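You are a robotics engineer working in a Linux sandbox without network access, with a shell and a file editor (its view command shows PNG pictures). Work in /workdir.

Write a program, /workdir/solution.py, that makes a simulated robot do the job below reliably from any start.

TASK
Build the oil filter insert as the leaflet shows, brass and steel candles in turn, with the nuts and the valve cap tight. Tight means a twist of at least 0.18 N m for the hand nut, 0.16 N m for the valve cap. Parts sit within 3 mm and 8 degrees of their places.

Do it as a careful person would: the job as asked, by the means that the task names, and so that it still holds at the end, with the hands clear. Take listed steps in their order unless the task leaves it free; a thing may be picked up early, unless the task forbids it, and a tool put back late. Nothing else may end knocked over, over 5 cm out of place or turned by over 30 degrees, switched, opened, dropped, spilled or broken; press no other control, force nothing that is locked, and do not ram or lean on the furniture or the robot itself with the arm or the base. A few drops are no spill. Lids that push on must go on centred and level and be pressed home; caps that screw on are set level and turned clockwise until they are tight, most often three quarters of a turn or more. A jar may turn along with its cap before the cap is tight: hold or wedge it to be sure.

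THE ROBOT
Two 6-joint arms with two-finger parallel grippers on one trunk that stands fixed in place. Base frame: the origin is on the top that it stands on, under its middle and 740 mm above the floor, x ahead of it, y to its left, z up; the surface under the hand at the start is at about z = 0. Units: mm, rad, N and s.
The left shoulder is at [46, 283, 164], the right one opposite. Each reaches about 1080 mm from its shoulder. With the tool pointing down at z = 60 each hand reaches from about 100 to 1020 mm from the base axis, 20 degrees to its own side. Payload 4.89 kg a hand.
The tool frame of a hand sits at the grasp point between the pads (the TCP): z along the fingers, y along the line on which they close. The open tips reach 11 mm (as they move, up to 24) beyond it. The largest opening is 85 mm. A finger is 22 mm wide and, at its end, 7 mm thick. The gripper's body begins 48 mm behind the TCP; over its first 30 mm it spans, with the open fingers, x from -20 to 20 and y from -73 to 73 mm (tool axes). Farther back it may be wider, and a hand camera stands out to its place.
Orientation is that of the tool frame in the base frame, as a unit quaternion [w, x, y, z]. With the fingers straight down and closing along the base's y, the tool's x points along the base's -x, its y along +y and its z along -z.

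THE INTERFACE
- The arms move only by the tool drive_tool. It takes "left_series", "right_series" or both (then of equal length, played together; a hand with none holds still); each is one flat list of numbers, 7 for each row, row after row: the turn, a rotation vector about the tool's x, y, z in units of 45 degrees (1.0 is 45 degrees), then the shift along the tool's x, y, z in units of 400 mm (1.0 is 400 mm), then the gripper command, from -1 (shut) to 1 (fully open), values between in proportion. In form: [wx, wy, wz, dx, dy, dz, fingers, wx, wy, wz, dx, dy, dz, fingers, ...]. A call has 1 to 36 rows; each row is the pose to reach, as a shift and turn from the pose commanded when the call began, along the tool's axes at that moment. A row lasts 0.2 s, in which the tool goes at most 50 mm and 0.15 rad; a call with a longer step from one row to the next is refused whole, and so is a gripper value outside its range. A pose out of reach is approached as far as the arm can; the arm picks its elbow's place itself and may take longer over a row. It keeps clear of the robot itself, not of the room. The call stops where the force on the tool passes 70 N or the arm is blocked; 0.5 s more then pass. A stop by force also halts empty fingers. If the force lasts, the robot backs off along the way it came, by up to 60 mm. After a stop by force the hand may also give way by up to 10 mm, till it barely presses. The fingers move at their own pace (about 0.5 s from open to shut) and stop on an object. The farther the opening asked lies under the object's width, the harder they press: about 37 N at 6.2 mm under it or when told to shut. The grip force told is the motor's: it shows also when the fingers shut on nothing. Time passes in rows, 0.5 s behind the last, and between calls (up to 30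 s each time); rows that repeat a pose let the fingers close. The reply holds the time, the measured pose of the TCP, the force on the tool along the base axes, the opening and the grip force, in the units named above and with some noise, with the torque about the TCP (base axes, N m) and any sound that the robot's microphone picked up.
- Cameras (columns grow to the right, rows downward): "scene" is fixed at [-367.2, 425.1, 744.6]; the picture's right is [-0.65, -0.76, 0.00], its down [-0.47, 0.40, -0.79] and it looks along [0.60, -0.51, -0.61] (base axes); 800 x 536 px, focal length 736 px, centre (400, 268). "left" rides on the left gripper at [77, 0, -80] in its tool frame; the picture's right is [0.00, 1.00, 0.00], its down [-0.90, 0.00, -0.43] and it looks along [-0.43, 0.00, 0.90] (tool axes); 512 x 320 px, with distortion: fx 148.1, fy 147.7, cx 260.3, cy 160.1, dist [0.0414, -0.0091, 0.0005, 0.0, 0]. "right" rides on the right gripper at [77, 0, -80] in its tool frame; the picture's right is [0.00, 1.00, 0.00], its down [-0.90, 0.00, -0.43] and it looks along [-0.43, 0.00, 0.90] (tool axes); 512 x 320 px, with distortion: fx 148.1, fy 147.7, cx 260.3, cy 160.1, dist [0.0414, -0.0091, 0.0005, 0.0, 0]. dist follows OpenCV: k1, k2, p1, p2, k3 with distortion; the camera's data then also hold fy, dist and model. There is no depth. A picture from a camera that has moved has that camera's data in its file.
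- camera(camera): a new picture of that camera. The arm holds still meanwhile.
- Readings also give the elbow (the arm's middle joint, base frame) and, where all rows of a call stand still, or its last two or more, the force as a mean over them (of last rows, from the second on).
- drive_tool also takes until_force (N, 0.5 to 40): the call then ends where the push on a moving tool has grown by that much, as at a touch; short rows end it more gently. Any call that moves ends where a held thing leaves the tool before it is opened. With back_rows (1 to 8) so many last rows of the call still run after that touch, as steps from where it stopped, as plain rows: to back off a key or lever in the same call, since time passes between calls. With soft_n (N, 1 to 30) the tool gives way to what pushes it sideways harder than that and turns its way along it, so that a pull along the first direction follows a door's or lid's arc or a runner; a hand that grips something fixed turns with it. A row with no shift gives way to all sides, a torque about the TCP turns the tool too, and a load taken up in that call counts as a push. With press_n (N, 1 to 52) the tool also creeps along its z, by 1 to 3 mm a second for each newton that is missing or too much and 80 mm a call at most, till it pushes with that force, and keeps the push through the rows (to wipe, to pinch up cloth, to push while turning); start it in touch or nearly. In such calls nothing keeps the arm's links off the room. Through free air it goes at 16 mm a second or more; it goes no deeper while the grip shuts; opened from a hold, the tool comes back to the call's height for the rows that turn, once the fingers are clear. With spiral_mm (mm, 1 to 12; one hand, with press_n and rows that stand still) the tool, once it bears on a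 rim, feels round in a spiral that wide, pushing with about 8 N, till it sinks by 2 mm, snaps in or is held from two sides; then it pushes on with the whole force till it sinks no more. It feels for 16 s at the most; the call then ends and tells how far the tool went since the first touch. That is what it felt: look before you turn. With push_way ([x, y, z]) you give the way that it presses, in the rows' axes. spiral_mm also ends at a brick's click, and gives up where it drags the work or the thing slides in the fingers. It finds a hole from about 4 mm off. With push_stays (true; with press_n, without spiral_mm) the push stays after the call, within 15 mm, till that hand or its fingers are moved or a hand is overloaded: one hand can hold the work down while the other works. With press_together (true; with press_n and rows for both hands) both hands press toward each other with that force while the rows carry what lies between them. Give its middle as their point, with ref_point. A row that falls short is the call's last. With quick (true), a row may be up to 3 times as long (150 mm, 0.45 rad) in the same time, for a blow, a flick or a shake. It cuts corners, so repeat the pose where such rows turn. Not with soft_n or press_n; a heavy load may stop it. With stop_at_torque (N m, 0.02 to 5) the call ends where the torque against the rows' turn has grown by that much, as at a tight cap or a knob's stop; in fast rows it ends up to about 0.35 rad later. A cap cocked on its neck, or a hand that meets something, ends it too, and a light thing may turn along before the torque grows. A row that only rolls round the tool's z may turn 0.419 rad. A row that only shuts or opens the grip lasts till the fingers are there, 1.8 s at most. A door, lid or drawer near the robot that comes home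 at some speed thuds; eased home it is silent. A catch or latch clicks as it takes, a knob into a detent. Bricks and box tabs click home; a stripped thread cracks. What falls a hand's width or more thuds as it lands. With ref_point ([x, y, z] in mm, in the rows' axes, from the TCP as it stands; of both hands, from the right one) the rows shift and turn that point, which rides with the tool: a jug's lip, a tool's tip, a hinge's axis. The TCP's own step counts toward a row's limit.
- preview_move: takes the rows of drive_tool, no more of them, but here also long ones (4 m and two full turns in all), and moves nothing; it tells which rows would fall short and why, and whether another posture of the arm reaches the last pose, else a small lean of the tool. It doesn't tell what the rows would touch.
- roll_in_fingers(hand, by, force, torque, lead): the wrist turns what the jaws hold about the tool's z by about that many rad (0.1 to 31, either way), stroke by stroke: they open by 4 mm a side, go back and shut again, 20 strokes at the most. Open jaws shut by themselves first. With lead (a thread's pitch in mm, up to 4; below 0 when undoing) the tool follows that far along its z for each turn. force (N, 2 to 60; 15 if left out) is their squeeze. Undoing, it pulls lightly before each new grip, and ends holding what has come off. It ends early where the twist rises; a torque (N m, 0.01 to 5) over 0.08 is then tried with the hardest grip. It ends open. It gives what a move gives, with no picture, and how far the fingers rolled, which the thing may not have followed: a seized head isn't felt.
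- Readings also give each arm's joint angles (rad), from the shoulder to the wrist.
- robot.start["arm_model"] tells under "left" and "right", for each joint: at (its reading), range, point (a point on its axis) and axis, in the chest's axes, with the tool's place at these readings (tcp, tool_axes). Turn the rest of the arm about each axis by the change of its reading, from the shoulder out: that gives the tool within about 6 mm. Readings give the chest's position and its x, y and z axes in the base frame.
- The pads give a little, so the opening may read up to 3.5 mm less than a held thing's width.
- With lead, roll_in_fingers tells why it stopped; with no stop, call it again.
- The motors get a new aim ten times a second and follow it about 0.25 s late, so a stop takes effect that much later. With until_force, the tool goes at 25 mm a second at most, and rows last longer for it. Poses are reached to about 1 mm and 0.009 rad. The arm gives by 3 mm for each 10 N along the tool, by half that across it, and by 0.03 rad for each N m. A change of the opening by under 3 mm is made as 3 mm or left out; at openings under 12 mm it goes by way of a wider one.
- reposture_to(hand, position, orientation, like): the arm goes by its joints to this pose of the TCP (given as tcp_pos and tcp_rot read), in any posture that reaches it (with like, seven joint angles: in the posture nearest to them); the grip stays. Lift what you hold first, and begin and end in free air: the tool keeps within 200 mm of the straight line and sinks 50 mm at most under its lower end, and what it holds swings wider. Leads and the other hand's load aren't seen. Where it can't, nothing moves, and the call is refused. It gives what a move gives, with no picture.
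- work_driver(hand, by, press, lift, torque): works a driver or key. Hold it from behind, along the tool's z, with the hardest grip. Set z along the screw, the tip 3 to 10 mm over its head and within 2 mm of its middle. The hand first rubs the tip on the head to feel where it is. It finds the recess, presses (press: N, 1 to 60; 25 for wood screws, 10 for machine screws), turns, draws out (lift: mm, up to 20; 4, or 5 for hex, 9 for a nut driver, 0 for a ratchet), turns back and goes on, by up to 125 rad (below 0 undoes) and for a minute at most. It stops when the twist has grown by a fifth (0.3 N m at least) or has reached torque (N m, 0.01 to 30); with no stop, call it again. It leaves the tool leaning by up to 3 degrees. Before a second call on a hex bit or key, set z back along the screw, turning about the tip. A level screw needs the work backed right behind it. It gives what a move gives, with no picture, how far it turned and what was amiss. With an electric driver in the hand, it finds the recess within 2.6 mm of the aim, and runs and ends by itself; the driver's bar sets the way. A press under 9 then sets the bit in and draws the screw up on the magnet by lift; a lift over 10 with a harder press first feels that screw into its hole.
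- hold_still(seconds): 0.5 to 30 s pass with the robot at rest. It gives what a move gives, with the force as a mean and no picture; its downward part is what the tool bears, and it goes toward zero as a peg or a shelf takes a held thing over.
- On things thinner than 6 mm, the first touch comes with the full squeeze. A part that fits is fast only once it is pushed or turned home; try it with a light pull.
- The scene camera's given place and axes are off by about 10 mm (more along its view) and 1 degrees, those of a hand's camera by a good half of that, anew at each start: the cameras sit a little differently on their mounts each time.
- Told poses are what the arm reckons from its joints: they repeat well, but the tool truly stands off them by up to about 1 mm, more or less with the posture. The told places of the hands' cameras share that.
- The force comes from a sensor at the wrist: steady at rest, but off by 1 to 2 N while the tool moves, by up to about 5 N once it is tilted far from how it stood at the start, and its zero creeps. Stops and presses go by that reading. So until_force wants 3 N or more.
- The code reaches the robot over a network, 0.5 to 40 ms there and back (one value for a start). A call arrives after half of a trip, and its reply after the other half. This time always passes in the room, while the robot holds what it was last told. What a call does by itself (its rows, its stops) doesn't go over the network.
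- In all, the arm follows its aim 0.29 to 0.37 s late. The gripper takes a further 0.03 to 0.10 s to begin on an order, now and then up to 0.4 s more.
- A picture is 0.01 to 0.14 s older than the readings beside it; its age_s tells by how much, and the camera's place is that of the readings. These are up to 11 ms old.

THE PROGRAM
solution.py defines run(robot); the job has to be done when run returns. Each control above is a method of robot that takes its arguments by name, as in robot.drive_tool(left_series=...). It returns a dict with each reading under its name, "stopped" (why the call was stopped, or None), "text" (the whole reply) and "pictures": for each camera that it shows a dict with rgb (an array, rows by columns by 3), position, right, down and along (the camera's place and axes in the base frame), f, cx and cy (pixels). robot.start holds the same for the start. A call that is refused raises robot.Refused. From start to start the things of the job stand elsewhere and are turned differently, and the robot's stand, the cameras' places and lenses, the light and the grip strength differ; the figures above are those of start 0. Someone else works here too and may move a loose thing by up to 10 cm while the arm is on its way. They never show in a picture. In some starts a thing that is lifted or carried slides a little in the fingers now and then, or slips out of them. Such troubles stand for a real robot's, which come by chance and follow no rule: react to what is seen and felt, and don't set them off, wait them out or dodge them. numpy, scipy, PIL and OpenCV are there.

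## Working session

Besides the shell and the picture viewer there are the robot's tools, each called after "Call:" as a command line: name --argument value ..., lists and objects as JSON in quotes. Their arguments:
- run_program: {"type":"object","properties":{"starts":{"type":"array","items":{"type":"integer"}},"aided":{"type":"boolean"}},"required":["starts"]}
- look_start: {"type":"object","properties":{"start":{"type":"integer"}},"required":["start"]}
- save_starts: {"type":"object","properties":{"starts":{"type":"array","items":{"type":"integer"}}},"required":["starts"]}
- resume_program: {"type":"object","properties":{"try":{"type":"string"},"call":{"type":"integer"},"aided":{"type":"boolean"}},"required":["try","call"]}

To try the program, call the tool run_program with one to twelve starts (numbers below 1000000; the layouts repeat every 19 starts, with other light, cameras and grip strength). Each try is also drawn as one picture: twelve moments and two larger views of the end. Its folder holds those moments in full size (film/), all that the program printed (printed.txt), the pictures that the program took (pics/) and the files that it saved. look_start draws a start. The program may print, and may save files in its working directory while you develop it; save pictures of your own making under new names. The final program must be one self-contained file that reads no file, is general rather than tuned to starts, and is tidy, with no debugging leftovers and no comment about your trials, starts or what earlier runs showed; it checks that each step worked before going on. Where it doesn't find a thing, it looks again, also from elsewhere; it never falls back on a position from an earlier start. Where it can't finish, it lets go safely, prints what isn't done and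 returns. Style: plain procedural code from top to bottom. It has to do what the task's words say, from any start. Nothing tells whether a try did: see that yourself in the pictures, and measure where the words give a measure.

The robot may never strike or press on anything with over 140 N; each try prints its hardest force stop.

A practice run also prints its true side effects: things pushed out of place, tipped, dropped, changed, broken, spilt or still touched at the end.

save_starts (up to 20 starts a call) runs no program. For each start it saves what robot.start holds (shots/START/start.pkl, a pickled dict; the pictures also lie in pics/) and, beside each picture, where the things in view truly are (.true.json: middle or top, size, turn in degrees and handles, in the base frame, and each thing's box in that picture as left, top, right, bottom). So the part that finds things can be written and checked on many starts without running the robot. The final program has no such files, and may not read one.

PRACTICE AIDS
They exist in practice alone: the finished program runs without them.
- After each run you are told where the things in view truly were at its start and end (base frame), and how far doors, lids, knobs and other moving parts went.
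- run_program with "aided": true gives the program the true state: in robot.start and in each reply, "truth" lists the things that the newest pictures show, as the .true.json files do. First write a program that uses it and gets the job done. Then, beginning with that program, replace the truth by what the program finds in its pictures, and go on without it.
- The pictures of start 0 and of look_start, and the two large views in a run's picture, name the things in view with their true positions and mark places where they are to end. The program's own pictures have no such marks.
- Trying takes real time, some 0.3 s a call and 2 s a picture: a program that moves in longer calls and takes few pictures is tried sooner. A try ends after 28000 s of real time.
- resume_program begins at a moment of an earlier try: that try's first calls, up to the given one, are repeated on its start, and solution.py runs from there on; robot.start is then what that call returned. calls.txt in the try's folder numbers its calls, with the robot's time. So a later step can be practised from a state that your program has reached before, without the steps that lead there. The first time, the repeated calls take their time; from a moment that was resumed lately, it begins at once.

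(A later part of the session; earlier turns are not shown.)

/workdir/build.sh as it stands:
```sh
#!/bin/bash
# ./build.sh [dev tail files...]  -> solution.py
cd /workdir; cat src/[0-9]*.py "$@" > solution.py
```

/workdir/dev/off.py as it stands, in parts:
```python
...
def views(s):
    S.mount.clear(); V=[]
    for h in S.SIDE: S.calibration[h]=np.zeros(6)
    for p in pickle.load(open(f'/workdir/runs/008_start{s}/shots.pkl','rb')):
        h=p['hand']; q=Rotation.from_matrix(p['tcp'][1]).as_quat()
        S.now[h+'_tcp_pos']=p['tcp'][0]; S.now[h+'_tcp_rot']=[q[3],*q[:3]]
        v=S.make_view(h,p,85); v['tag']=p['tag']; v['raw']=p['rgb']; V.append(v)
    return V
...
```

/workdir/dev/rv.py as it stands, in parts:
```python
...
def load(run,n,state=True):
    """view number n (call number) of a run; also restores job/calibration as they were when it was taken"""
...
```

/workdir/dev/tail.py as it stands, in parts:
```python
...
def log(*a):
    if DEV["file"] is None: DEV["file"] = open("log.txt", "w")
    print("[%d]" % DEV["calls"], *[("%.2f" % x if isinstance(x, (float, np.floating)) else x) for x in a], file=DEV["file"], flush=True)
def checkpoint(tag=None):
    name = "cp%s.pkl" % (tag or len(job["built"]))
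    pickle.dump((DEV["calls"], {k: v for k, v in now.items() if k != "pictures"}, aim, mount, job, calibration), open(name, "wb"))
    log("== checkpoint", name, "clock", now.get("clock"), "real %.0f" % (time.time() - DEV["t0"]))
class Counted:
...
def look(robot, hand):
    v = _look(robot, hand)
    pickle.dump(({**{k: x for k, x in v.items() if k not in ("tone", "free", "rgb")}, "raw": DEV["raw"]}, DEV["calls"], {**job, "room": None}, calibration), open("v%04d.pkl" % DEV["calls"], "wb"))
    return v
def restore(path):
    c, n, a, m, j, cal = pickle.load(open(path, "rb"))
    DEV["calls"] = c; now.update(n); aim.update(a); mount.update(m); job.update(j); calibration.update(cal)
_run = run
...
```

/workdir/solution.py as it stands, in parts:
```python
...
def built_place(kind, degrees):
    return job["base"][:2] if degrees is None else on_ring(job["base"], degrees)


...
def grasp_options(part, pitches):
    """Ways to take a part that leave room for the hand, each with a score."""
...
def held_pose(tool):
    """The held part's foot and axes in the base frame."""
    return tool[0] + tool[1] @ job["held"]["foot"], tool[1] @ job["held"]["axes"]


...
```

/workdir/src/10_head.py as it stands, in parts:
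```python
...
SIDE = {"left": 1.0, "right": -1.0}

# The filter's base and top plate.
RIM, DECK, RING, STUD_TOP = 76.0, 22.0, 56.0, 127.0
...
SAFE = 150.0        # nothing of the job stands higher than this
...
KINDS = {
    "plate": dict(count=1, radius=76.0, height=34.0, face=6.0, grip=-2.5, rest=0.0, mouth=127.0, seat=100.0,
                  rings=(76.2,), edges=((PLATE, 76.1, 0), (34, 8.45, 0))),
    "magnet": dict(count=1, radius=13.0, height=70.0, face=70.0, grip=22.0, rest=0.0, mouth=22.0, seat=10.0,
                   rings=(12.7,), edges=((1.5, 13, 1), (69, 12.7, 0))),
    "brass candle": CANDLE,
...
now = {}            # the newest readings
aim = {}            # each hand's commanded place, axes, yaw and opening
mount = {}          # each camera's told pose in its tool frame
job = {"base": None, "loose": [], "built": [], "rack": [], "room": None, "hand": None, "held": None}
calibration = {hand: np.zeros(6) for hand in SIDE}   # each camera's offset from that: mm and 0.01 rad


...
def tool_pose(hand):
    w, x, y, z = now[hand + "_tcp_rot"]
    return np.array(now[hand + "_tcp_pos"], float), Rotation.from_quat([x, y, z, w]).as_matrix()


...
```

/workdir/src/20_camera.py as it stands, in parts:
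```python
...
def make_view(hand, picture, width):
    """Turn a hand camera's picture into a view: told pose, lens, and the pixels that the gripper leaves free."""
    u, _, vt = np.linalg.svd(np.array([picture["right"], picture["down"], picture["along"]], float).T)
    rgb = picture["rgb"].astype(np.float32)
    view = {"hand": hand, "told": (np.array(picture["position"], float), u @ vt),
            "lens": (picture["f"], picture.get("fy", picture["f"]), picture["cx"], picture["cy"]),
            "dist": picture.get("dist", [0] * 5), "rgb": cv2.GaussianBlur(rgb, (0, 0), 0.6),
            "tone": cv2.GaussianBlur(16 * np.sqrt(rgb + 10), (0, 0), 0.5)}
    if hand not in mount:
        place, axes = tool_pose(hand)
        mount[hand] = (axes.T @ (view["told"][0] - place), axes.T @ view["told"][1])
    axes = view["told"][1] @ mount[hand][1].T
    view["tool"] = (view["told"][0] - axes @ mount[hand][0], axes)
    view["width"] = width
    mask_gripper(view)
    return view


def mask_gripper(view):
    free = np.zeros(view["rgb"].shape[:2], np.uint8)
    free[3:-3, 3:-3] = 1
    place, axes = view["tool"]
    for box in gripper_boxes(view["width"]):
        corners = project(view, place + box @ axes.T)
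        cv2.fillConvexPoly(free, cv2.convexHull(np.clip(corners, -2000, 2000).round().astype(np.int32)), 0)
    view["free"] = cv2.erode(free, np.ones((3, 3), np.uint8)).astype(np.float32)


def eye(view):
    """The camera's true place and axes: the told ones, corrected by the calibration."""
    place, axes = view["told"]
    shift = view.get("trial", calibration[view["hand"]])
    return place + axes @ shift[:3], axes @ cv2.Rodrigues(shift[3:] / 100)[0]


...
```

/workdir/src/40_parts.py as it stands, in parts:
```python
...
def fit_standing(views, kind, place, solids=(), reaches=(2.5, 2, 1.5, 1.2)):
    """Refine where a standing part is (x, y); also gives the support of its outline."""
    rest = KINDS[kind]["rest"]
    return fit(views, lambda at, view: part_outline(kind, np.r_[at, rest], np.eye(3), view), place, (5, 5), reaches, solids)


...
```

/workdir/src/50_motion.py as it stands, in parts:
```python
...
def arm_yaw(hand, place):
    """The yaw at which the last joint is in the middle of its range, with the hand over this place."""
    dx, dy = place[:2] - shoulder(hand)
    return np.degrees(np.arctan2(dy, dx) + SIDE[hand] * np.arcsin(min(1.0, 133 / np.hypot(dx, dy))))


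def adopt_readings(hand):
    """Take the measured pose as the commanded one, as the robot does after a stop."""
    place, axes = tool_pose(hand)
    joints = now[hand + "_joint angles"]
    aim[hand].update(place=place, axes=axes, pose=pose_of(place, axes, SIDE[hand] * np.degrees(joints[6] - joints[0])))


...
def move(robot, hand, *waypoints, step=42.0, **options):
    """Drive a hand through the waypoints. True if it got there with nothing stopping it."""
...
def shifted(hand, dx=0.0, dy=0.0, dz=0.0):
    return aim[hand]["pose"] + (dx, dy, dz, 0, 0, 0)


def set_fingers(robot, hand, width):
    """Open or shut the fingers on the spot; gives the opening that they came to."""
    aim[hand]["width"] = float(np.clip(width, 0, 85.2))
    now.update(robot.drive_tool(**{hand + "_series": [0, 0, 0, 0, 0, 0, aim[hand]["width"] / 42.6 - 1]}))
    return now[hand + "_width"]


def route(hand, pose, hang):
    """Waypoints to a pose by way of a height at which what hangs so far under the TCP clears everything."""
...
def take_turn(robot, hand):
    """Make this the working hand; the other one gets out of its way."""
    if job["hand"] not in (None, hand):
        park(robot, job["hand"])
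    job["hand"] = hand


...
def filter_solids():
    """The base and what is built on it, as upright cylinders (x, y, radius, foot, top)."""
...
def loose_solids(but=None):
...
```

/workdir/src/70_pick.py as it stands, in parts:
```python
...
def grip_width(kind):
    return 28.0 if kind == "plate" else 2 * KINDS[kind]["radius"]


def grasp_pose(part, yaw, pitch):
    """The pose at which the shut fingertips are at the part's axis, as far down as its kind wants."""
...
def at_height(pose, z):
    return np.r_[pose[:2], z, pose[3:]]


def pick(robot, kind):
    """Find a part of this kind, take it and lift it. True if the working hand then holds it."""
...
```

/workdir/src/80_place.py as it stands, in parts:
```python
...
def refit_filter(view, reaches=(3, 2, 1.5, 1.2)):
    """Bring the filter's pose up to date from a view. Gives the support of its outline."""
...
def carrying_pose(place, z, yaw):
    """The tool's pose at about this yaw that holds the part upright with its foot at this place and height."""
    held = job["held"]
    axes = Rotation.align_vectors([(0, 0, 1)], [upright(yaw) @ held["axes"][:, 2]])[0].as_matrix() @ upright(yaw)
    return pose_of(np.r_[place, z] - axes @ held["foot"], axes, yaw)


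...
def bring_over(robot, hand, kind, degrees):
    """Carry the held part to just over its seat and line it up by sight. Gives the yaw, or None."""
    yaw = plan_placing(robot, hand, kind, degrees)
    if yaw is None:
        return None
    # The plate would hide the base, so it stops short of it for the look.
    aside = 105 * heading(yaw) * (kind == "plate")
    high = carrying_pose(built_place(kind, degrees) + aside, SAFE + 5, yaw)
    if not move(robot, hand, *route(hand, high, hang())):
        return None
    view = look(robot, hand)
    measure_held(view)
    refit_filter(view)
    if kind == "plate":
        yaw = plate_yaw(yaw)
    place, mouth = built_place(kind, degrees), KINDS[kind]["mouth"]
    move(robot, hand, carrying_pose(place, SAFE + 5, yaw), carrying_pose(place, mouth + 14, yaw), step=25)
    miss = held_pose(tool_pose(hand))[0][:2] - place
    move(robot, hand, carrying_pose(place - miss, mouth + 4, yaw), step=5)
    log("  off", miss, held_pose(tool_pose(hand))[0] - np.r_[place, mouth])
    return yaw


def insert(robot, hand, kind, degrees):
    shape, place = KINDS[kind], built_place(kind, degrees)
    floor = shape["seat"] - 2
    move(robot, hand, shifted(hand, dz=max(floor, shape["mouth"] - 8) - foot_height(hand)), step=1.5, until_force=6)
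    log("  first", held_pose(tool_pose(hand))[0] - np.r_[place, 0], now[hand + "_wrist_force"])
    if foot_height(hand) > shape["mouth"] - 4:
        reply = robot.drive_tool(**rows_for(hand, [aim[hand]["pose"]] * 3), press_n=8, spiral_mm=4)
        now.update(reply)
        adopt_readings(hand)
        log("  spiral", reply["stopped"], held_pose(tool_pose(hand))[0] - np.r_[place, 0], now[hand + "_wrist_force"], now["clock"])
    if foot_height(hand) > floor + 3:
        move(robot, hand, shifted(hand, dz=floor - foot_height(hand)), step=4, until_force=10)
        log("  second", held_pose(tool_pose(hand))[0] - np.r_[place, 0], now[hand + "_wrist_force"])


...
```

```bash
cd /workdir && cat > dev/x.py <<'E'
def probe(robot, kind, yaw):
    hand = "right"; take_turn(robot, hand)
    part = [p for p in job["loose"] if p["kind"] == kind][0]
    aim[hand]["width"] = grip_width(kind) + 12
    pose = grasp_pose(part, yaw, 0)
    solids = filter_solids() + loose_solids(part)
    def see(tag):
        v = look(robot, hand)
        p, s = fit_standing([v], kind, part["place"], solids)
        log(tag, "z", v["tool"][0][2], "place", p, s, "in tool", v["tool"][1].T @ (np.r_[p, 0] - v["tool"][0]), "force", now[hand + "_wrist_force"])
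        part["place"] = p
    move(robot, hand, *route(hand, at_height(pose, 175), 25)); see("hover")
    for dz in (60, 40, 20, 0):
        move(robot, hand, at_height(grasp_pose(part, yaw, 0), pose[2] + dz), step=10); see("down")
    set_fingers(robot, hand, 0); see("shut")
    now.update(robot.hold_still(seconds=1)); see("shut")
    move(robot, hand, shifted(hand, dz=20), step=10); look(robot, hand)
    move(robot, hand, shifted(hand, dz=-19.5), step=10); see("back")
    set_fingers(robot, hand, grip_width(kind) + 12); see("open")
    move(robot, hand, at_height(aim[hand]["pose"], 175)); see("hover")
def run(robot):
    robot = Counted(robot)
    restore("/workdir/runs/012_start0/cp10.pkl")
    job["loose"] = [p for p in job["loose"] if p["kind"] != "plate"] + [{"kind": "plate", "place": np.array([461.2, -399.3])}]
    job["hand"] = "right"
    now.update(robot.start)
    for hand in SIDE: adopt_readings(hand)
    probe(robot, "plate", -16)
    probe(robot, "plate", 74)
    probe(robot, "nut", 0)
E
./build.sh dev/tail.py dev/x.py; sed -n 226,234p runs/012_start0/calls.txt; head -3 runs/012_start0/calls.txt; tail -2 runs/012_start0/calls.txt
```

```text
226 298.8 s drive_tool
227 298.8 s camera
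228 301.4 s drive_tool
229 302.7 s drive_tool
230 304.0 s drive_tool
231 304.0 s camera
232 304.2 s preview_move
233 307.5 s drive_tool
234 307.5 s camera
1 1.1 s drive_tool
2 2.2 s drive_tool
3 4.6 s drive_tool
388 545.8 s drive_tool
389 545.8 s camera
```

Call:
resume_program --try "012_start0" --call 308

```text
start 0: the program ran to its end; ended at 474 s after 66 calls; force stops 0; side effects: none; picture: runs/013_start0/film.png
truly, at the start (base frame, mm): filter base middle [309.0, -119.0, 63.0], turned -96.0 degrees; magnet core middle [448.0, -292.0, 35.0], turned 142.0 degrees; brass filter candle middle [232.0, 3.0, 50.0], turned -91.0 degrees; steel filter candle middle [307.0, -290.0, 50.0], turned -99.0 degrees; brass filter candle middle [312.0, 20.0, 50.0], turned -65.0 degrees; steel filter candle middle [244.0, -238.0, 50.0], turned -105.0 degrees; brass filter candle middle [401.0, -8.0, 50.0], turned -94.0 degrees; steel filter candle middle [378.0, -308.0, 50.0], turned -68.0 degrees; spacer tube middle [508.0, -26.0, 39.0], turned -118.0 degrees; thick washer middle [455.0, -104.0, 16.0], turned -93.0 degrees; spacer tube middle [300.0, 65.0, 39.0], turned -61.0 degrees; thick washer middle [452.0, -159.0, 16.0], turned -93.0 degrees; spacer tube middle [325.0, 232.0, 39.0], turned -96.0 degrees; thick washer middle [449.0, -213.0, 16.0], turned -93.0 degrees; filter top plate middle [256.0, -448.0, 17.0], turned 154.0 degrees; valve poppet middle [186.0, 13.0, 8.0], turned -67.0 degrees
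truly, at the end (base frame, mm): filter base middle [310.0, -119.0, 63.0], turned -96.0 degrees; magnet core middle [310.0, -119.0, 45.0], turned 94.0 degrees; brass filter candle middle [314.0, -175.0, 60.0], turned 30.0 degrees; steel filter candle middle [349.0, -159.0, 60.0], turned 13.0 degrees; brass filter candle middle [356.0, -87.0, 60.0], turned -19.0 degrees; steel filter candle middle [324.0, -65.0, 60.0], turned -162.0 degrees; brass filter candle middle [259.0, -95.0, 60.0], turned -22.0 degrees; steel filter candle middle [255.0, -133.0, 60.0], turned -121.0 degrees; spacer tube middle [286.0, -68.0, 61.0], turned -177.0 degrees; thick washer middle [455.0, -104.0, 16.0], turned -93.0 degrees; spacer tube middle [278.0, -164.0, 61.0], turned 16.0 degrees; thick washer middle [452.0, -159.0, 16.0], turned -93.0 degrees; spacer tube middle [366.0, -125.0, 61.0], turned 157.0 degrees; thick washer middle [449.0, -213.0, 16.0], turned -93.0 degrees; filter top plate middle [461.0, -399.0, 17.0], turned 148.0 degrees; valve poppet middle [186.0, 13.0, 8.0], turned -67.0 degrees
```

```bash
cd /workdir && cut -c1-200 runs/013_start0/log.txt
```

```text
[286] hover z 174.88 place [ 461.42 -399.41] 0.93 in tool [  2.69  -0.26 174.88] force [-0.2, -0.3, 0.2]
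[288] down z 92.48 place [ 461.12 -399.3 ] 0.93 in tool [ 3.03  0.22 92.47] force [0.2, -0.1, 0.2]
[290] down z 72.04 place [ 461.15 -399.31] 0.96 in tool [ 2.19 -0.07 72.04] force [-0.2, -0.3, 0.3]
[292] down z 51.88 place [ 461.23 -399.13] 0.91 in tool [ 2.35 -0.03 51.87] force [-0.1, -0.3, 0.5]
[294] down z 32.47 place [ 461.23 -399.35] 0.90 in tool [ 2.21 -0.41 32.47] force [-0.1, -0.1, 0.3]
[296] shut z 32.41 place [ 461.44 -397.58] 0.91 in tool [ 2.22  1.13 32.4 ] force [-0.5, -0.7, 1.0]
[298] shut z 32.30 place [ 461.41 -397.56] 0.91 in tool [ 2.23  1.11 32.29] force [0.1, -0.2, 0.4]
[302] back z 32.69 place [ 461.05 -397.56] 0.74 in tool [ 2.25  1.13 32.69] force [-0.4, -0.5, -2.6]
[304] open z 32.69 place [ 461.06 -397.57] 0.88 in tool [ 2.23  1.12 32.68] force [-0.4, -0.1, 0.2]
[306] hover z 175.22 place [ 461.33 -397.88] 0.92 in tool [  1.31   0.44 175.23] force [0.1, -0.2, -0.3]
[308] hover z 175.03 place [ 461.23 -398.01] 0.95 in tool [  1.43   1.47 175.04] force [-0.4, 0.1, 0.4]
[310] down z 91.93 place [ 461.21 -398.09] 0.94 in tool [ 2.09  1.74 91.95] force [-0.2, 0.3, 0.5]
[312] down z 71.92 place [ 461.1  -398.07] 0.93 in tool [ 2.12  1.39 71.94] force [-0.2, -0.2, 0.6]
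[314] down z 51.65 place [ 460.96 -397.94] 0.93 in tool [ 2.52  1.61 51.65] force [0.0, -0.3, 0.5]
[316] down z 32.17 place [ 460.86 -398.11] 0.90 in tool [ 2.51  2.09 32.16] force [-0.4, -0.3, 0.6]
[318] shut z 32.06 place [ 461.02 -398.53] 0.95 in tool [ 2.23  1.08 32.06] force [-2.3, 0.5, 5.8]
[320] shut z 31.89 place [ 461.1  -398.36] 0.89 in tool [ 2.25  1.08 31.89] force [-0.8, 0.1, 0.7]
[324] back z 32.12 place [ 461.14 -398.37] 0.87 in tool [ 2.25  1.11 32.11] force [0.1, 0.1, -2.6]
[326] open z 32.12 place [ 461.16 -398.31] 0.84 in tool [ 2.19  1.11 32.12] force [-0.1, -0.2, 0.4]
[328] hover z 175.01 place [ 461.06 -398.63] 0.97 in tool [  2.8    1.86 175.01] force [0.1, -0.3, 0.0]
[330] hover z 175.47 place [229.6  148.44] 0.90 in tool [  0.72   0.9  175.47] force [-0.2, -0.9, 0.2]
[332] down z 87.59 place [229.16 149.05] 0.88 in tool [ 1.94  0.46 87.59] force [0.4, -0.1, 0.7]
[334] down z 67.01 place [229.61 149.05] 0.87 in tool [ 2.42 -0.32 67.01] force [-0.2, -0.4, 0.6]
[336] down z 46.50 place [229.53 149.07] 0.85 in tool [ 2.18 -0.14 46.5 ] force [-0.1, -0.4, 0.7]
[338] down z 26.42 place [230.   149.04] 0.77 in tool [ 1.93 -0.41 26.42] force [-0.2, -0.1, 0.7]
[340] shut z 26.32 place [230.   150.58] 0.66 in tool [ 1.93  1.14 26.32] force [-0.4, 0.0, 0.6]
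[342] shut z 26.32 place [229.99 150.51] 0.67 in tool [ 1.94  1.17 26.32] force [-0.2, -0.3, 0.9]
[346] back z 27.61 place [231.06 149.99] 0.55 in tool [ 0.66  0.77 27.61] force [-0.3, 0.0, 0.5]
[348] open z 27.49 place [229.49 151.17] 0.74 in tool [ 2.3   1.87 27.49] force [-0.4, 0.3, 0.7]
[350] hover z 174.93 place [229.78 151.11] 0.89 in tool [  2.06   2.05 174.93] force [-0.1, -0.3, 0.2]
```

```bash
cd /workdir && cat > /tmp/a.py <<'E'
import sys; sys.path.insert(0,'/workdir/dev')
from rv import *
from scipy.spatial.transform import Rotation
print(pickle.load(open('/workdir/runs/009_start0/cp0.pkl','rb'))[3])
for s in range(0,19,3):
    st=pickle.load(open(f'/workdir/shots/{s}/start.pkl','rb')); S.now.update(st); S.mount.clear()
    for h in S.SIDE:
        S.make_view(h,st['pictures'][h],85); print(s,h,S.mount[h][0],Rotation.from_matrix(S.mount[h][1]).as_rotvec(degrees=True),end=' ')
    print()
print(st['right_tcp_rot'],st['pictures']['right']['along'],st['pictures']['right']['position'])
E
python3 /tmp/a.py
```

```text
{'left': (array([ 77.51,  -0.69, -79.69]), array([[-0.  , -0.9 , -0.43],
       [ 1.  , -0.  , -0.  ],
       [ 0.  , -0.43,  0.9 ]])), 'right': (array([ 78.18,   0.81, -79.61]), array([[-0.  , -0.9 , -0.43],
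       [ 1.  , -0.  ,  0.  ],
       [-0.  , -0.43,  0.9 ]]))}
0 left [ 76.   -0.5 -79.6] [-19.94 -20.01  88.39] 0 right [ 75.94   0.9  -79.95] [-19.99 -19.97  88.34] 
3 left [ 77.5   0.3 -79.6] [-19.9  -20.01  88.37] 3 right [ 77.1  -0.9 -79.8] [-19.93 -20.06  88.41] 
6 left [ 77.1  -0.9 -79.4] [-20.04 -20.02  88.35] 6 right [ 76.1   -0.35 -79.6 ] [-19.98 -20.    88.31] 
9 left [ 76.3    0.05 -79.7 ] [-20.02 -20.09  88.44] 9 right [ 77.    1.  -79.6] [-20.   -20.04  88.42] 
12 left [ 77.     0.75 -79.6 ] [-19.95 -20.06  88.32] 12 right [ 77.9  -0.2 -79.7] [-19.91 -20.05  88.32] 
15 left [ 77.24  -0.7  -79.45] [-19.92 -19.93  88.34] 15 right [ 75.6  -1.1 -79.3] [-19.93 -19.98  88.39] 
18 left [ 77.2   0.6 -79.5] [-20.06 -19.97  88.3 ] 18 right [ 77.9   -0.44 -79.5 ] [-20.03 -19.99  88.3 ] 
[0.0, 0.0, 1.0, 0.001] [ 0.43  0.   -0.9 ] [477.3 -77.5 375.4]
```

```bash
cd /workdir && cat > /tmp/a.py <<'E'
import pickle,numpy as np
np.set_printoptions(precision=2,suppress=True,linewidth=170)
from scipy.spatial.transform import Rotation
for s in (0,3):
    P=pickle.load(open(f'/workdir/runs/008_start{s}/shots.pkl','rb'))
    for h in ('left','right'):
        A=[];B=[]
        for p in P:
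            if p['hand']!=h: continue
            t,R=p['tcp']; t=np.array(t); d=np.array(p['position'])-t-R@[77,0,-80]
            A.append(np.hstack([np.eye(3),R])); B.append(d)
            if s==0: print(s,h,t,round(np.degrees(np.arctan2(-R[1,0],-R[0,0]))),d)
        x=np.linalg.lstsq(np.vstack(A),np.concatenate(B),rcond=1e-2)[0]; print(s,h,'base',x[:3],'tool',x[3:],'rms',np.std(np.vstack(A)@x-np.concatenate(B)))
print(P[0].keys())
E
python3 /tmp/a.py; cat start0/pics/000_right.json
```

```text
0 left [340.6 400.  199.5] 90 [ 0.5  -0.61 -0.31]
0 left [519.9 420.3 199.1] 0 [ 0.72 -0.91 -0.66]
0 left [519.7 189.6 199.8] 0 [ 0.5  -0.41 -0.9 ]
0 left [479.8 -20.3 200. ] -50 [ 0.88 -0.44 -0.61]
0 left [319.7  19.6 200.2] -60 [ 0.63 -0.43 -0.79]
0 left [199.6 120.  200. ] -80 [ 0.84 -0.46 -0.3 ]
0 left [290.5 210.  199.9] 20 [ 0.7  -0.39 -0.53]
0 left [ 310.2 -118.2  160.1] 68 [ 0.65 -0.43 -0.43]
0 left [ 310.5 -118.2  160.4] -52 [ 0.57 -0.62 -0.17]
0 left [ 310.5 -118.3  160.3] -172 [ 0.69 -0.43 -0.52]
0 left [ 310.2 -117.7  250.4] -112 [ 0.33 -0.64 -0.51]
0 left [ 310.2 -117.7  249.9] 38 [ 0.55 -0.58 -0.6 ]
0 left base [ 0.62 -0.53 -0.26] tool [-0.01  0.01  0.26] rms 0.1656063432038905
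0 right [ 340.3 -400.3  200.1] -90 [ 0.97  0.8  -0.3 ]
0 right [ 520.4 -419.6  200.1] 0 [ 0.52  1.15 -0.56]
0 right [ 520.1 -189.5  200.1] 0 [ 0.7  0.8 -0.4]
0 right [479.6  19.9 200.4] 50 [ 1.08  1.34 -0.01]
0 right [319.5 -20.2 200.4] 60 [ 0.58  1.24 -0.56]
0 right [ 199.5 -120.2  200.5] 80 [ 0.54  1.18 -0.4 ]
0 right [ 289.8 -210.3  199.9] -20 [ 0.9   1.13 -0.55]
0 right [ 324.7 -117.5  160.6] -90 [ 0.85  1.08 -0.28]
0 right [ 324.6 -117.4  160.2] 29 [ 1.02  1.08 -0.25]
0 right [ 324.8 -117.2  159.8] 150 [ 0.45  1.06 -0.29]
0 right [ 324.4 -117.8  250.2] 89 [ 0.48  1.08 -0.11]
0 right [ 324.5 -117.7  250.3] -60 [ 0.78  0.89 -0.26]
0 right base [ 0.69  1.02 -0.17] tool [-0.14  0.09  0.16] rms 0.1600280832301132
3 left base [-0.53  0.3  -0.24] tool [-0.14  0.05  0.24] rms 0.15740418812677603
3 right base [-0.45 -0.92 -0.11] tool [-0.12  0.02  0.11] rms 0.14105174002781087
dict_keys(['position', 'right', 'down', 'along', 'f', 'cx', 'cy', 'fy', 'dist', 'model', 'age_s', 'rgb', 'tag', 'hand', 'tcp'])
{"position": [447.3, -201.6, 398.2], "right": [0.0033, 1.0, 0.0002], "down": [0.9019, -0.0031, 0.432], "along": [0.432, -0.0013, -0.9019], "f": 148.1, "cx": 260.3, "cy": 160.1, "fy": 147.7, "dist": [0.0414, -0.0091, 0.0005, 0.0, 0], "model": "radial", "age_s": 0.111}
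```

```bash
cd /workdir && cat > /tmp/a.py <<'E'
import pickle,numpy as np
np.set_printoptions(precision=3,suppress=True,linewidth=170)
from scipy.spatial.transform import Rotation
a=np.radians(25.6); M=np.array([[0,1,0],[-np.cos(a),0,-np.sin(a)],[-np.sin(a),0,np.cos(a)]]).T
for s in range(0,10,2):
    P=pickle.load(open(f'/workdir/runs/008_start{s}/shots.pkl','rb'))
    for h in ('left','right'):
        E=[];A=[];B=[]
        for p in P:
            if p['hand']!=h: continue
            t,R=p['tcp']; C=np.array([p['right'],p['down'],p['along']]).T
            E.append(Rotation.from_matrix((R@M).T@C).as_rotvec(degrees=True))
            A.append(np.hstack([np.eye(3),R[:,:2]])); B.append(np.array(p['position'])-t-C@M.T@[77,0,-80])
        x=np.linalg.lstsq(np.vstack(A),np.concatenate(B),rcond=1e-2)[0]
        print(s,h,np.mean(E,0),np.std(E,0),x,np.std(np.vstack(A)@x-np.concatenate(B)).round(2))
E
python3 /tmp/a.py
```

```text
0 left [ 0.072 -0.02   0.017] [0.058 0.042 0.047] [ 0.71  -0.557 -0.626  0.123 -0.039] 0.14
0 right [ 0.104 -0.028  0.024] [0.043 0.046 0.041] [ 0.762  1.003 -0.468  0.033  0.036] 0.14
2 left [ 0.103 -0.073  0.097] [0.055 0.057 0.031] [-0.542  0.273 -0.636  0.151 -0.054] 0.15
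2 right [ 0.091 -0.057  0.095] [0.046 0.059 0.03 ] [-0.462 -1.134 -0.423  0.05  -0.189] 0.15
4 left [ 0.133 -0.006  0.003] [0.065 0.036 0.054] [ 0.739  0.161 -0.739  0.11   0.006] 0.15
4 right [0.127 0.02  0.032] [0.061 0.049 0.047] [-0.114  1.288 -0.469  0.072 -0.019] 0.18
6 left [ 0.093  0.016 -0.024] [0.052 0.047 0.044] [-0.177 -0.611 -0.668  0.078 -0.028] 0.14
6 right [ 0.114  0.005 -0.018] [0.046 0.043 0.05 ] [ 1.164 -0.266 -0.38   0.126 -0.001] 0.12
8 left [ 0.091 -0.041  0.078] [0.043 0.066 0.021] [-0.525  0.362 -0.602  0.071 -0.175] 0.14
8 right [ 0.104 -0.052  0.074] [0.05  0.034 0.05 ] [-0.471 -0.932 -0.384  0.093 -0.171] 0.14
```

```bash
cd /workdir && python3 - <<'E'
t=open('src/20_camera.py').read()
a=t.index('    u, _, vt'); b=t.index('def mask_gripper')
t=t[:a]+'''    u, _, vt = np.linalg.svd(np.array([picture["right"], picture["down"], picture["along"]], float).T)
    tool_axes = u @ vt @ CAMERA_AXES.T
    # The camera's told place and the tool's readings differ by a steady millimetre or so; keep to the readings.
    if len(camera_gaps[hand]) < 12:
        camera_gaps[hand].append(picture["position"] - tool_axes @ CAMERA_AT - tool_pose(hand)[0])
    place = picture["position"] - np.median(camera_gaps[hand], 0)
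    rgb = picture["rgb"].astype(np.float32)
    view = {"hand": hand, "told": (place, u @ vt), "tool": (place - tool_axes @ CAMERA_AT, tool_axes), "width": width,
            "lens": (picture["f"], picture.get("fy", picture["f"]), picture["cx"], picture["cy"]),
            "dist": picture.get("dist", [0] * 5), "rgb": cv2.GaussianBlur(rgb, (0, 0), 0.6),
            "tone": cv2.GaussianBlur(16 * np.sqrt(rgb + 10), (0, 0), 0.5)}
    mask_gripper(view)
    return view


'''+t[b:]
open('src/20_camera.py','w').write(t)
t=open('src/10_head.py').read()
t=t.replace('''mount = {}          # each camera's told pose in its tool frame
''','')
t=t.replace('''calibration = {hand: np.zeros(6) for hand in SIDE}   # each camera's offset from that: mm and 0.01 rad
''','''calibration = {hand: np.zeros(6) for hand in SIDE}   # each camera's offset from its told pose: mm and 0.01 rad
camera_gaps = {hand: [] for hand in SIDE}
''')
t=t.replace('''# The filter's base and top plate.''','''# A hand camera's told place and its right, down and along axes in the tool frame.
CAMERA_AT = np.array([77.0, 0.0, -80.0])
CAMERA_AXES = Rotation.from_euler("zy", (90, -25.5), degrees=True).as_matrix()

# The filter's base and top plate.''')
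open('src/10_head.py','w').write(t)

t=open('src/80_place.py').read()
a=t.index('    place, mouth = built_place(kind, degrees), KINDS[kind]["mouth"]'); b=t.index('def insert')
t=t[:a]+'''    mouth = KINDS[kind]["mouth"]
    if mouth < 100:
        move(robot, hand, carrying_pose(built_place(kind, degrees), mouth + 16, yaw), step=25)
        refit_filter(look(robot, hand))
    place = built_place(kind, degrees)
    if kind == "plate":
        move(robot, hand, carrying_pose(place, SAFE + 5, yaw))
    move(robot, hand, carrying_pose(place, mouth + 4, yaw), step=6)
    log("  off", held_pose(tool_pose(hand))[0] - np.r_[place, mouth])
    return yaw


'''+t[b:]
t=t.replace('step=1.5, until_force=6)','step=1.5, until_force=12)')
open('src/80_place.py','w').write(t)
t=open('dev/tail.py').read().replace('aim, mount, job','aim, camera_gaps, job').replace('mount.update(m)','camera_gaps.update(m)')
open('dev/tail.py','w').write(t)
t=open('dev/off.py').read().replace('S.mount.clear(); V=[]','V=[]').replace('for h in S.SIDE: S.calibration[h]=np.zeros(6)','for h in S.SIDE: S.calibration[h]=np.zeros(6); S.camera_gaps[h].clear()')
open('dev/off.py','w').write(t)
E
echo 'STEPS[:] = STEPS[:14]' > dev/x.py; ./build.sh dev/tail.py dev/x.py; python3 -c "
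import solution as S; print(S.CAMERA_AXES.T.round(3))"
cat > dev/lg.sh <<'E'
#!/bin/bash
# dev/lg.sh RUN [from-call] : compact log
sed -e 's/stopped in row \([0-9]*\) (\(left\|right\) hand): /r\1 /; s/; the commanded pose[^[]*/ /; s/the force on the tool changed by as much as was asked/TOUCH/; s/it sank and bears again, or is held from two sides/SANK/; s/  */ /g' /workdir/runs/$1*/log.txt | awk -v n=${2:-0} -v m=${3:-99999} '{k=substr($1,2)+0} k>=n && k<=m' | cut -c1-${W:-200}
E
chmod +x dev/lg.sh
cat > /tmp/prof.py <<'E'
import sys; sys.path.insert(0,'/workdir/dev')
from rv import *
import cProfile,pstats
c,n,a,m,j,cal=pickle.load(open('/workdir/runs/012_start0/cp13.pkl','rb')); S.job.update(j); S.aim.update(a)
p=[p for p in j['loose'] if p['kind']=='washer'][0]
cProfile.run('o=list(S.grasp_options(p,(0,)))','/tmp/p'); pstats.Stats('/tmp/p').sort_stats('cumtime').print_stats(5)
E
python3 /tmp/prof.py | tail -12
```

```text
[[ 0.    1.    0.  ]
 [-0.9   0.   -0.43]
 [-0.43  0.    0.9 ]]

   Ordered by: cumulative time
   List reduced from 79 to 5 due to restriction <5>

   ncalls  tottime  percall  cumtime  percall filename:lineno(function)
        1    0.000    0.000    0.466    0.466 {built-in method builtins.exec}
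        1    0.000    0.000    0.466    0.466 <string>:1(<module>)
       97    0.001    0.000    0.465    0.005 /workdir/solution.py:766(grasp_options)
      132    0.201    0.002    0.448    0.003 /workdir/solution.py:657(clearance)
```

Call:
run_program --starts '[0]'

```text
start 0: the program ran to its end; ended at 491 s after 389 calls; force stops 0; side effects: none; picture: runs/014_start0/film.png
truly, at the start (base frame, mm): filter base middle [309.0, -119.0, 63.0], turned -96.0 degrees; magnet core middle [448.0, -292.0, 35.0], turned 142.0 degrees; brass filter candle middle [232.0, 3.0, 50.0], turned -91.0 degrees; steel filter candle middle [307.0, -290.0, 50.0], turned -99.0 degrees; brass filter candle middle [312.0, 20.0, 50.0], turned -65.0 degrees; steel filter candle middle [244.0, -238.0, 50.0], turned -105.0 degrees; brass filter candle middle [401.0, -8.0, 50.0], turned -94.0 degrees; steel filter candle middle [378.0, -308.0, 50.0], turned -68.0 degrees; spacer tube middle [508.0, -26.0, 39.0], turned -118.0 degrees; thick washer middle [455.0, -104.0, 16.0], turned -93.0 degrees; spacer tube middle [300.0, 65.0, 39.0], turned -61.0 degrees; thick washer middle [452.0, -159.0, 16.0], turned -93.0 degrees; spacer tube middle [325.0, 232.0, 39.0], turned -96.0 degrees; thick washer middle [449.0, -213.0, 16.0], turned -93.0 degrees; filter top plate middle [256.0, -448.0, 17.0], turned 154.0 degrees; valve poppet middle [186.0, 13.0, 8.0], turned -67.0 degrees
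truly, at the end (base frame, mm): filter base middle [309.0, -119.0, 63.0], turned -96.0 degrees; magnet core middle [309.0, -118.0, 45.0], turned 93.0 degrees; brass filter candle middle [314.0, -175.0, 60.0], turned 29.0 degrees; steel filter candle middle [348.0, -159.0, 60.0], turned 13.0 degrees; brass filter candle middle [356.0, -88.0, 60.0], turned -29.0 degrees; steel filter candle middle [325.0, -66.0, 60.0], turned -162.0 degrees; brass filter candle middle [259.0, -95.0, 60.0], turned -22.0 degrees; steel filter candle middle [256.0, -133.0, 60.0], turned -121.0 degrees; spacer tube middle [287.0, -68.0, 61.0], turned -77.0 degrees; thick washer middle [366.0, -124.0, 108.0], turned -21.0 degrees; spacer tube middle [277.0, -164.0, 61.0], turned -84.0 degrees; thick washer middle [277.0, -164.0, 108.0], turned 56.0 degrees; spacer tube middle [366.0, -125.0, 61.0], turned 157.0 degrees; thick washer middle [287.0, -68.0, 108.0], turned -86.0 degrees; filter top plate middle [310.0, -119.0, 117.0], turned 144.0 degrees; valve poppet middle [186.0, 13.0, 8.0], turned -67.0 degrees
```

```bash
cd /workdir && dev/lg.sh 014 | grep -v "seen\|lifted\|filter\|grasp\|place"
```

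```text
[40] calibrated left [ 308.95 -118.59 114.65] 0.76 [-3.96 -0.46 1.02 0.27 0.39 0.9 ]
[77] calibrated right [ 309.99 -119.52 114.44] 0.76 [-2.72 -4.34 -0.64 -0.7 -0.07 0.51]
[77] found [('plate', array([ 256., -448.]), np.float64(0.92)), ('nut', array([228., 148.]), np.float64(0.88)), ('spacer', array([299., 65.]), np.float64(0.8)), ('spacer', array([325., 233.]), np.floa
[77] == checkpoint cp0.pkl clock 88.30 real 69
[84] shut 26.00 36.50 [-0.43 -0. 71.6 ]
[86] held [ 0.06 -0.06 -0.07 0.01 0.12 0. ] [-0.26 -0.07 71.53] 0.65
[89] held [ 0.07 0.03 0.03 -0.04 0.08 0. ] [-0.28 0.07 71.63] 0.52
[92] off [-0.18 0.03 4.07]
[93] first [ 0.22 0.23 13.97] [0.1, -0.4, -1.2]
[94] second [ 0.52 0.23 10.07] [-1.5, -1.0, 4.8]
[98] == checkpoint cp1.pkl clock 126.10 real 97
[105] shut 21.60 36.70 [-0.12 -0.24 93.4 ]
[107] held [ 0.09 0.21 -0.1 -0.06 0.05 0. ] [ 0.04 0.28 93.3 ] 0.80
[110] held [ 0.12 0.24 -0.18 -0.03 0.04 0. ] [ 0.06 0.28 93.22] 0.79
[113] off [0.2 0.02 4.38]
[114] first [ 0.22 0.31 13.98] [-0.3, -0.2, -0.5]
[115] second [ 0.13 0.33 10.08] [-1.0, -0.9, 7.1]
[119] == checkpoint cp2.pkl clock 151.20 real 120
[126] shut 22.00 36.80 [ 0.07 -0.3 93.4 ]
[128] held [ 0.08 0.16 -0.25 0.07 0.14 0. ] [ 0.34 0.07 93.15] 0.89
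[131] held [ 0.07 0.12 -0.19 0.11 0.09 0. ] [ 0.25 -0.02 93.21] 0.84
[134] off [0.26 0.27 4.79]
[135] first [-0.14 0.17 13.99] [-0.1, 0.1, -0.5]
[136] second [ 0.12 0.03 10.19] [-1.6, -1.9, 7.1]
[140] == checkpoint cp3.pkl clock 177.10 real 141
[147] shut 21.60 37.20 [-0.24 0.39 93.5 ]
[149] held [-0.04 -0.13 -0.35 0.11 -0.1 0. ] [-0.41 -0.28 93.15] 0.89
[152] held [-0.02 -0.11 -0.35 0.13 -0.13 0. ] [-0.42 -0.28 93.15] 0.93
[155] off [1.18 0.5 4.25]
[156] first [ 0.18 0.22 13.95] [0.3, -0.5, -0.3]
[157] second [ 0.48 -0.08 10.55] [-1.2, -0.9, 7.4]
[161] == checkpoint cp4.pkl clock 200.80 real 163
[168] shut 22.00 36.80 [ 0.7 -0.47 93.4 ]
[170] held [ 0.11 -0.1 -0.17 -0. 0.13 0. ] [ 0.98 -0.1 93.22] 0.81
[173] held [ 0.09 -0.03 -0.08 0.01 0.12 0. ] [ 0.95 -0.04 93.32] 0.86
[176] off [ 0.94 -0.24 3.68]
[177] first [ 0.64 0.06 14.38] [-0.3, -0.3, -0.7]
[178] second [0.84 0.26 9.98] [-1.2, -1.1, 6.4]
[182] == checkpoint cp5.pkl clock 228.60 real 186
[189] shut 22.00 37.20 [ 0.28 -0.25 93.5 ]
[191] held [0.23 0.17 0.19 0.05 0.25 0. ] [ 0.84 0.1 93.69] 0.74
[194] held [0.24 0.26 0.23 0.03 0.25 0. ] [ 0.84 0.22 93.73] 0.84
[197] off [ 0.57 -0.59 4.07]
[198] first [ 0.32 -0.2 14.17] [0.0, -0.5, -0.7]
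[199] second [-0.4 0.07 9.77] [-1.0, -0.5, 6.0]
[203] == checkpoint cp6.pkl clock 254.70 real 210
[215] shut 21.60 36.70 [ 0.24 -0.21 93.5 ]
[217] held [-0.15 -0.05 -0.59 0.01 0.09 0. ] [ 0.2 -0.07 92.91] 0.70
[220] held [-0.13 -0.04 -0.62 0.05 0.14 0. ] [ 0.3 -0.1 92.87] 0.87
[223] off [ 0.31 -0.2 4.03]
[224] first [-0.24 0.02 13.53] [0.0, -0.2, -0.4]
[225] second [-0.07 0.06 10.83] [-1.6, -1.5, 6.4]
[229] == checkpoint cp7.pkl clock 284.50 real 237
[236] shut 18.00 36.50 [-0.28 0.26 80.6 ]
[238] held [-0.14 0.21 -0.51 -0.01 -0. 0. ] [-0.42 0.22 80.09] 0.81
[241] held [-0.15 0.44 -0.38 0.1 0.09 0. ] [-0.34 0.34 80.22] 0.61
[242] off [-0.21 0.32 4.48]
[243] first [ 0.19 -0.08 118.38] [-0.3, -0.5, 0.0]
[244] second [ 0.79 0.42 22.08] [-0.9, -0.8, 4.8]
[248] == checkpoint cp8.pkl clock 311.40 real 265
[255] shut 17.60 36.80 [-0.12 0.17 80.4 ]
[257] held [ 0.07 0.39 0.18 -0.02 0.17 0. ] [ 0.13 0.41 80.58] 0.65
[260] held [ 0.04 0.34 0.26 -0.02 0.07 0. ] [-0. 0.36 80.66] 0.77
[261] off [ 1.08 -0.79 4.04]
[262] first [ 0.33 0.69 119.34] [-0.3, -0.7, 0.1]
[263] second [ 0.33 0.49 21.74] [-1.3, -1.0, 5.7]
[267] == checkpoint cp9.pkl clock 337.90 real 298
[275] shut 18.00 37.10 [ 0.03 0.06 80.1 ]
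[277] held [-0.13 0.6 -0.09 -0.02 -0. 0. ] [-0.1 0.62 80.01] 0.80
[280] held [-0.12 -0.08 -0.19 0.08 -0.06 0. ] [-0.15 -0.17 79.91] 0.66
[281] off [ 0.43 -0.15 4.09]
[282] first [ -0.27 -1.05 119.19] [-0.4, -0.3, -0.2]
[283] second [ 0.03 -0.65 22.69] [-0.1, 1.4, 5.6]
[287] == checkpoint cp10.pkl clock 370.20 real 329
[303] shut 29.10 36.80 [-2.75 0.07 33.94]
[305] held [ 0.49 0.13 -0.3 -0.12 -0.06 0.27] [-2.27 0.15 33.64] 0.91
[308] stop right [ 466.27 -401.87 30.08 -16.53 15.05 0.25] [ 466.4 -402. 33.7] r8 TOUCH [0.1, -0.4, -2.2]
[308] set down plate [ 460. -400.] [ 460.2 -400.06 0.61]
[318] shut 29.10 37.00 [-0.07 -0.29 31.6 ]
[320] held [ 0.14 0.12 -0.46 -0.05 -0.05 -0.72] [ 0.06 0.13 31.14] 0.90
[323] held [ 0.16 0.16 -0.3 -0.02 -0.15 -0.74] [ 0.06 0.17 31.29] 0.89
[325] off [0.16 0.29 4.21]
[326] first [ -0.24 -0.01 119.41] [-0.1, -0.1, -2.4]
[327] second [ 0.35 0.43 100.51] [-0.6, -0.9, 6.0]
[331] == checkpoint cp11.pkl clock 417.80 real 377
[338] shut 22.00 36.60 [ 0.23 -0.07 22.6 ]
[340] held [-0.1 -0.31 -0.31 -0.01 0.01 0. ] [ 0.13 -0.31 22.29] 0.38
[343] held [-0.02 -0.05 -0.07 -0. -0.05 0. ] [ 0.21 -0.05 22.53] 0.55
[344] off [0.41 0.37 3.88]
[345] stop right [288.08 -68.76 141.65 -81.42 -0.04 -0.08] [287.6 -68.8 147.5] r9 TOUCH [-1.5, -0.4, 0.6]
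[345] first [ -0.52 0.03 124.97] [-1.5, -0.4, 0.6]
[346] spiral r3 SANK [ -0.71 0.21 107.87] [-0.3, 0.2, 1.7] 438.20
[347] stop right [287.4 -68.5 126.53 -81.49 -0.16 0.01] [287.4 -68.5 130.4] r2 TOUCH [-0.1, 0.2, 1.3]
[347] second [ -0.71 0.21 107.87] [-0.1, 0.2, 1.3]
[351] == checkpoint cp12.pkl clock 443.80 real 429
[358] shut 21.60 37.10 [-0.48 -0.1 23. ]
[360] held [ 0. -0.11 0.05 -0. 0.02 0. ] [-0.48 -0.11 23.05] 0.53
[363] held [ 0.07 0.11 0.19 -0. -0.04 0. ] [-0.42 0.11 23.19] 0.60
[364] off [0.27 0.22 4.41]
[365] first [ 0.07 0.22 119.01] [-0.1, -0.1, 0.6]
[366] second [ 0.13 0.3 107.11] [-2.4, -0.9, 9.8]
[370] == checkpoint cp13.pkl clock 468.50 real 476
[377] shut 21.60 36.70 [ 0.1 0.22 22.9 ]
[379] held [ 0. 0.17 0.03 -0. -0. 0. ] [ 0.1 0.17 22.93] 0.57
[382] held [-0.02 0.15 -0.14 -0. -0.08 0. ] [ 0.07 0.15 22.76] 0.55
[383] off [ 0.53 -0.18 4.44]
[384] first [ -0.27 0.32 118.94] [-0.2, -0.6, 0.4]
[385] stop right [ 366.06 -125.09 126.38 165.7 -0.16 0.25] [ 366. -124.4 130.5] r5 TOUCH [-0.5, -0.2, 1.9]
[385] second [ -0.02 0.62 107.74] [-0.5, -0.2, 1.9]
[389] end clock 491.10 real 518
[389] == checkpoint cpend.pkl clock 491.10 real 518
```

```bash
cd /workdir
cat > dev/x.py <<'E'
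def status(tag, hand, r=None):
    log(tag, held_pose(tool_pose(hand))[0] if job["held"] else tool_pose(hand)[0], "F", now[hand + "_wrist_force"], "M", now[hand + "_moment"], "w", now[hand + "_width"], now[hand + "_finger_force"], "j6 %.2f" % now[hand + "_joint angles"][6], "t", now["clock"], r and r["stopped"])
def run(robot):
    robot = Counted(robot)
    restore("/workdir/runs/014_start0/cpend.pkl")
    pick(robot, "nut"); hand = job["hand"]
    yaw = bring_over(robot, hand, "nut", 0)
    place = built_place("nut", 0)
    yaw = arm_yaw(hand, place) + 150
    move(robot, hand, carrying_pose(place, 155, aim[hand]["pose"][3]), carrying_pose(place, 155, yaw))
    v = look(robot, hand); refit_filter(v); place = built_place("nut", 0)
    move(robot, hand, carrying_pose(place, 131, yaw), step=6); status("over", hand)
    move(robot, hand, shifted(hand, dz=-20), step=1.5, until_force=8); status("touch", hand)
    checkpoint("touch")
    for k in range(5):
        rows = []
        for i in range(4): rows += [0, 0, (i + 1) * 15 / 45, 0, 0, 0, -1]
        r = robot.drive_tool(**{hand + "_series": rows}, press_n=6, stop_at_torque=0.15); now.update(r); adopt_readings(hand)
        status("turn", hand, r)
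        if k == 0: log(r["text"])
    look(robot, hand)
    checkpoint("turned")
    r = robot.roll_in_fingers(hand=hand, by=6.28, force=15, lead=1.25, torque=0.25); now.update(r); adopt_readings(hand)
    status("roll", hand, r); log(r["text"]); log([k for k in r])
    look(robot, hand)
    checkpoint("end")
E
./build.sh dev/tail.py dev/x.py
```

```text
(no output)
```

Call:
resume_program --try "014_start0" --call 389

```text
start 0: the program ran to its end; ended at 557 s after 26 calls; force stops 0; side effects: none; picture: runs/015_start0/film.png
truly, at the start (base frame, mm): filter base middle [309.0, -119.0, 63.0], turned -96.0 degrees; magnet core middle [448.0, -292.0, 35.0], turned 142.0 degrees; brass filter candle middle [232.0, 3.0, 50.0], turned -91.0 degrees; steel filter candle middle [307.0, -290.0, 50.0], turned -99.0 degrees; brass filter candle middle [312.0, 20.0, 50.0], turned -65.0 degrees; steel filter candle middle [244.0, -238.0, 50.0], turned -105.0 degrees; brass filter candle middle [401.0, -8.0, 50.0], turned -94.0 degrees; steel filter candle middle [378.0, -308.0, 50.0], turned -68.0 degrees; spacer tube middle [508.0, -26.0, 39.0], turned -118.0 degrees; thick washer middle [455.0, -104.0, 16.0], turned -93.0 degrees; spacer tube middle [300.0, 65.0, 39.0], turned -61.0 degrees; thick washer middle [452.0, -159.0, 16.0], turned -93.0 degrees; spacer tube middle [325.0, 232.0, 39.0], turned -96.0 degrees; thick washer middle [449.0, -213.0, 16.0], turned -93.0 degrees; filter top plate middle [256.0, -448.0, 17.0], turned 154.0 degrees; valve poppet middle [186.0, 13.0, 8.0], turned -67.0 degrees
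truly, at the end (base frame, mm): filter base middle [309.0, -119.0, 63.0], turned -96.0 degrees; magnet core middle [309.0, -118.0, 45.0], turned 93.0 degrees; steel filter candle middle [348.0, -159.0, 60.0], turned 13.0 degrees; brass filter candle middle [356.0, -88.0, 60.0], turned -29.0 degrees; steel filter candle middle [325.0, -66.0, 60.0], turned -162.0 degrees; brass filter candle middle [259.0, -95.0, 60.0], turned -22.0 degrees; steel filter candle middle [256.0, -133.0, 60.0], turned -121.0 degrees; spacer tube middle [287.0, -68.0, 61.0], turned -77.0 degrees; thick washer middle [366.0, -124.0, 108.0], turned -21.0 degrees; spacer tube middle [277.0, -164.0, 61.0], turned -84.0 degrees; thick washer middle [277.0, -165.0, 108.0], turned 56.0 degrees; spacer tube middle [366.0, -125.0, 61.0], turned 157.0 degrees; thick washer middle [287.0, -68.0, 108.0], turned -86.0 degrees; filter top plate middle [310.0, -119.0, 117.0], turned 144.0 degrees; valve poppet middle [186.0, 13.0, 8.0], turned -67.0 degrees; valve spring middle [74.0, 113.0, 10.0], turned 1.0 degrees
```

```bash
cd /workdir && W=330 dev/lg.sh 015 | grep -v "^left\|^chest\|^right_\(elbow\|joint\)" ; grep -v "^\[" runs/015*/log.txt | grep -v "^left\|^chest\|^right_" | cut -c1-400
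```

```text
[390] grasp nut [227.54 147.9 ] right 61 0 38.00 score 14.30 refused 0
[392] seen [ 1.06 -0.06] 0.75
[394] seen [ 0.23 -0.52] 0.57
[396] shut 26.00 36.70 [ 0.07 0.06 26.3 ]
[398] held [-0.05 0.16 -0.38 0.01 -0.13 0. ] [ 0.01 0.16 25.92] 0.65
[398] lifted 26.00 [-0.3, -0.3, -0.2] 0.65
[399] place nut 0 -51 gap 7.80
[401] held [-0.07 -0.36 -0.5 -0.01 -0.16 0. ] [-0.02 -0.35 25.8 ] 0.47
[401] filter [0.57 0.12 0.04] 0.69
[402] off [0.1 0.34 4.1 ]
[405] filter [ 0.11 -0.57 -0.04] 0.71
[406] over [288.37 -68.85 130.8 ] F [0.0, -0.4, 0.4] M [0.05, -0.01, 0.01] w 26.00 36.40 j6 -2.62 t 519.00 None
[407] stop right [287.81 -69.32 136.8 188.57 0.22 0.11] [287.6 -68.7 150.8] r8 TOUCH [-0.5, 0.0, 0.6]
[407] touch [287.51 -68.15 125.01] F [-0.5, 0.0, 0.6] M [0.03, -0.05, 0.0] w 26.00 37.10 j6 -2.62 t 521.20 None
[407] == checkpoint cptouch.pkl clock 521.20 real 471
[408] turn [287.56 -68.93 122.3 ] F [-3.2, 1.6, 2.0] M [0.13, 0.04, 0.01] w 26.00 36.70 j6 -1.58 t 522.70 None
[408] clock: 522.7
right_tcp_pos: [287.3, -69.4, 148.1]
right_tcp_rot: [-0.004, 0.902, -0.431, -0.002]
right_wrist_force: [-3.2, 1.6, 2.0]
right_moment: [0.13, 0.04, 0.01]
right_width: 26.0
right_finger_force: 36.7
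right joints allow a turn about the tool's z of: [4.538, -1.396]
[409] turn [286.71 -68.98 118.1 ] F [-5.2, 3.3, 0.4] M [0.05, -0.12, 0.03] w 25.60 36.20 j6 -0.54 t 524.20 None
[410] turn [286.22 -68.95 117.9 ] F [-8.6, 1.9, 4.4] M [0.01, 0.0, 0.03] w 25.60 36.90 j6 0.52 t 525.70 None
[411] turn [286.21 -68.36 117.7 ] F [-6.2, 3.4, 6.1] M [0.16, 0.17, 0.04] w 25.60 36.30 j6 1.56 t 527.20 None
[412] turn [286.47 -68.04 117.4 ] F [-5.5, 3.6, 3.6] M [0.14, 0.19, 0.03] w 25.60 36.40 j6 2.60 t 528.70 None
[413] == checkpoint cpturned.pkl clock 528.70 real 505
[414] roll [286.27 -68.02 115.9 ] F [-0.3, -0.2, 0.5] M [0.02, -0.05, -0.01] w 38.80 0.10 j6 2.61 t 557.30 None
[414] clock: 557.3
right_tcp_pos: [286.6, -68.2, 141.7]
right_tcp_rot: [-0.001, 0.823, 0.568, 0.001]
right_wrist_force: [-0.3, -0.2, 0.5]
right_mean force: [-0.29, -0.12, 0.41]
right_moment: [0.02, -0.05, -0.01]
right_width: 38.8
right_finger_force: 0.1
fingers rolled: 6.283
strokes: 3
[414] ['stopped', 'text', 'clock', 'left_tcp_pos', 'left_tcp_rot', 'left_wrist_force', 'left_mean force', 'left_moment', 'left_width', 'left_finger_force', 'left_joint angles', 'left_elbow', 'right_tcp_pos', 'right_tcp_rot', 'right_wrist_force', 'right_mean force', 'right_moment', 'right_width', 'right_finger_force', 'right_join
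[415] == checkpoint cpend.pkl clock 557.30 real 587
right joints allow a turn about the tool's z of: [4.538, -1.396]
fingers rolled: 6.283
strokes: 3
```

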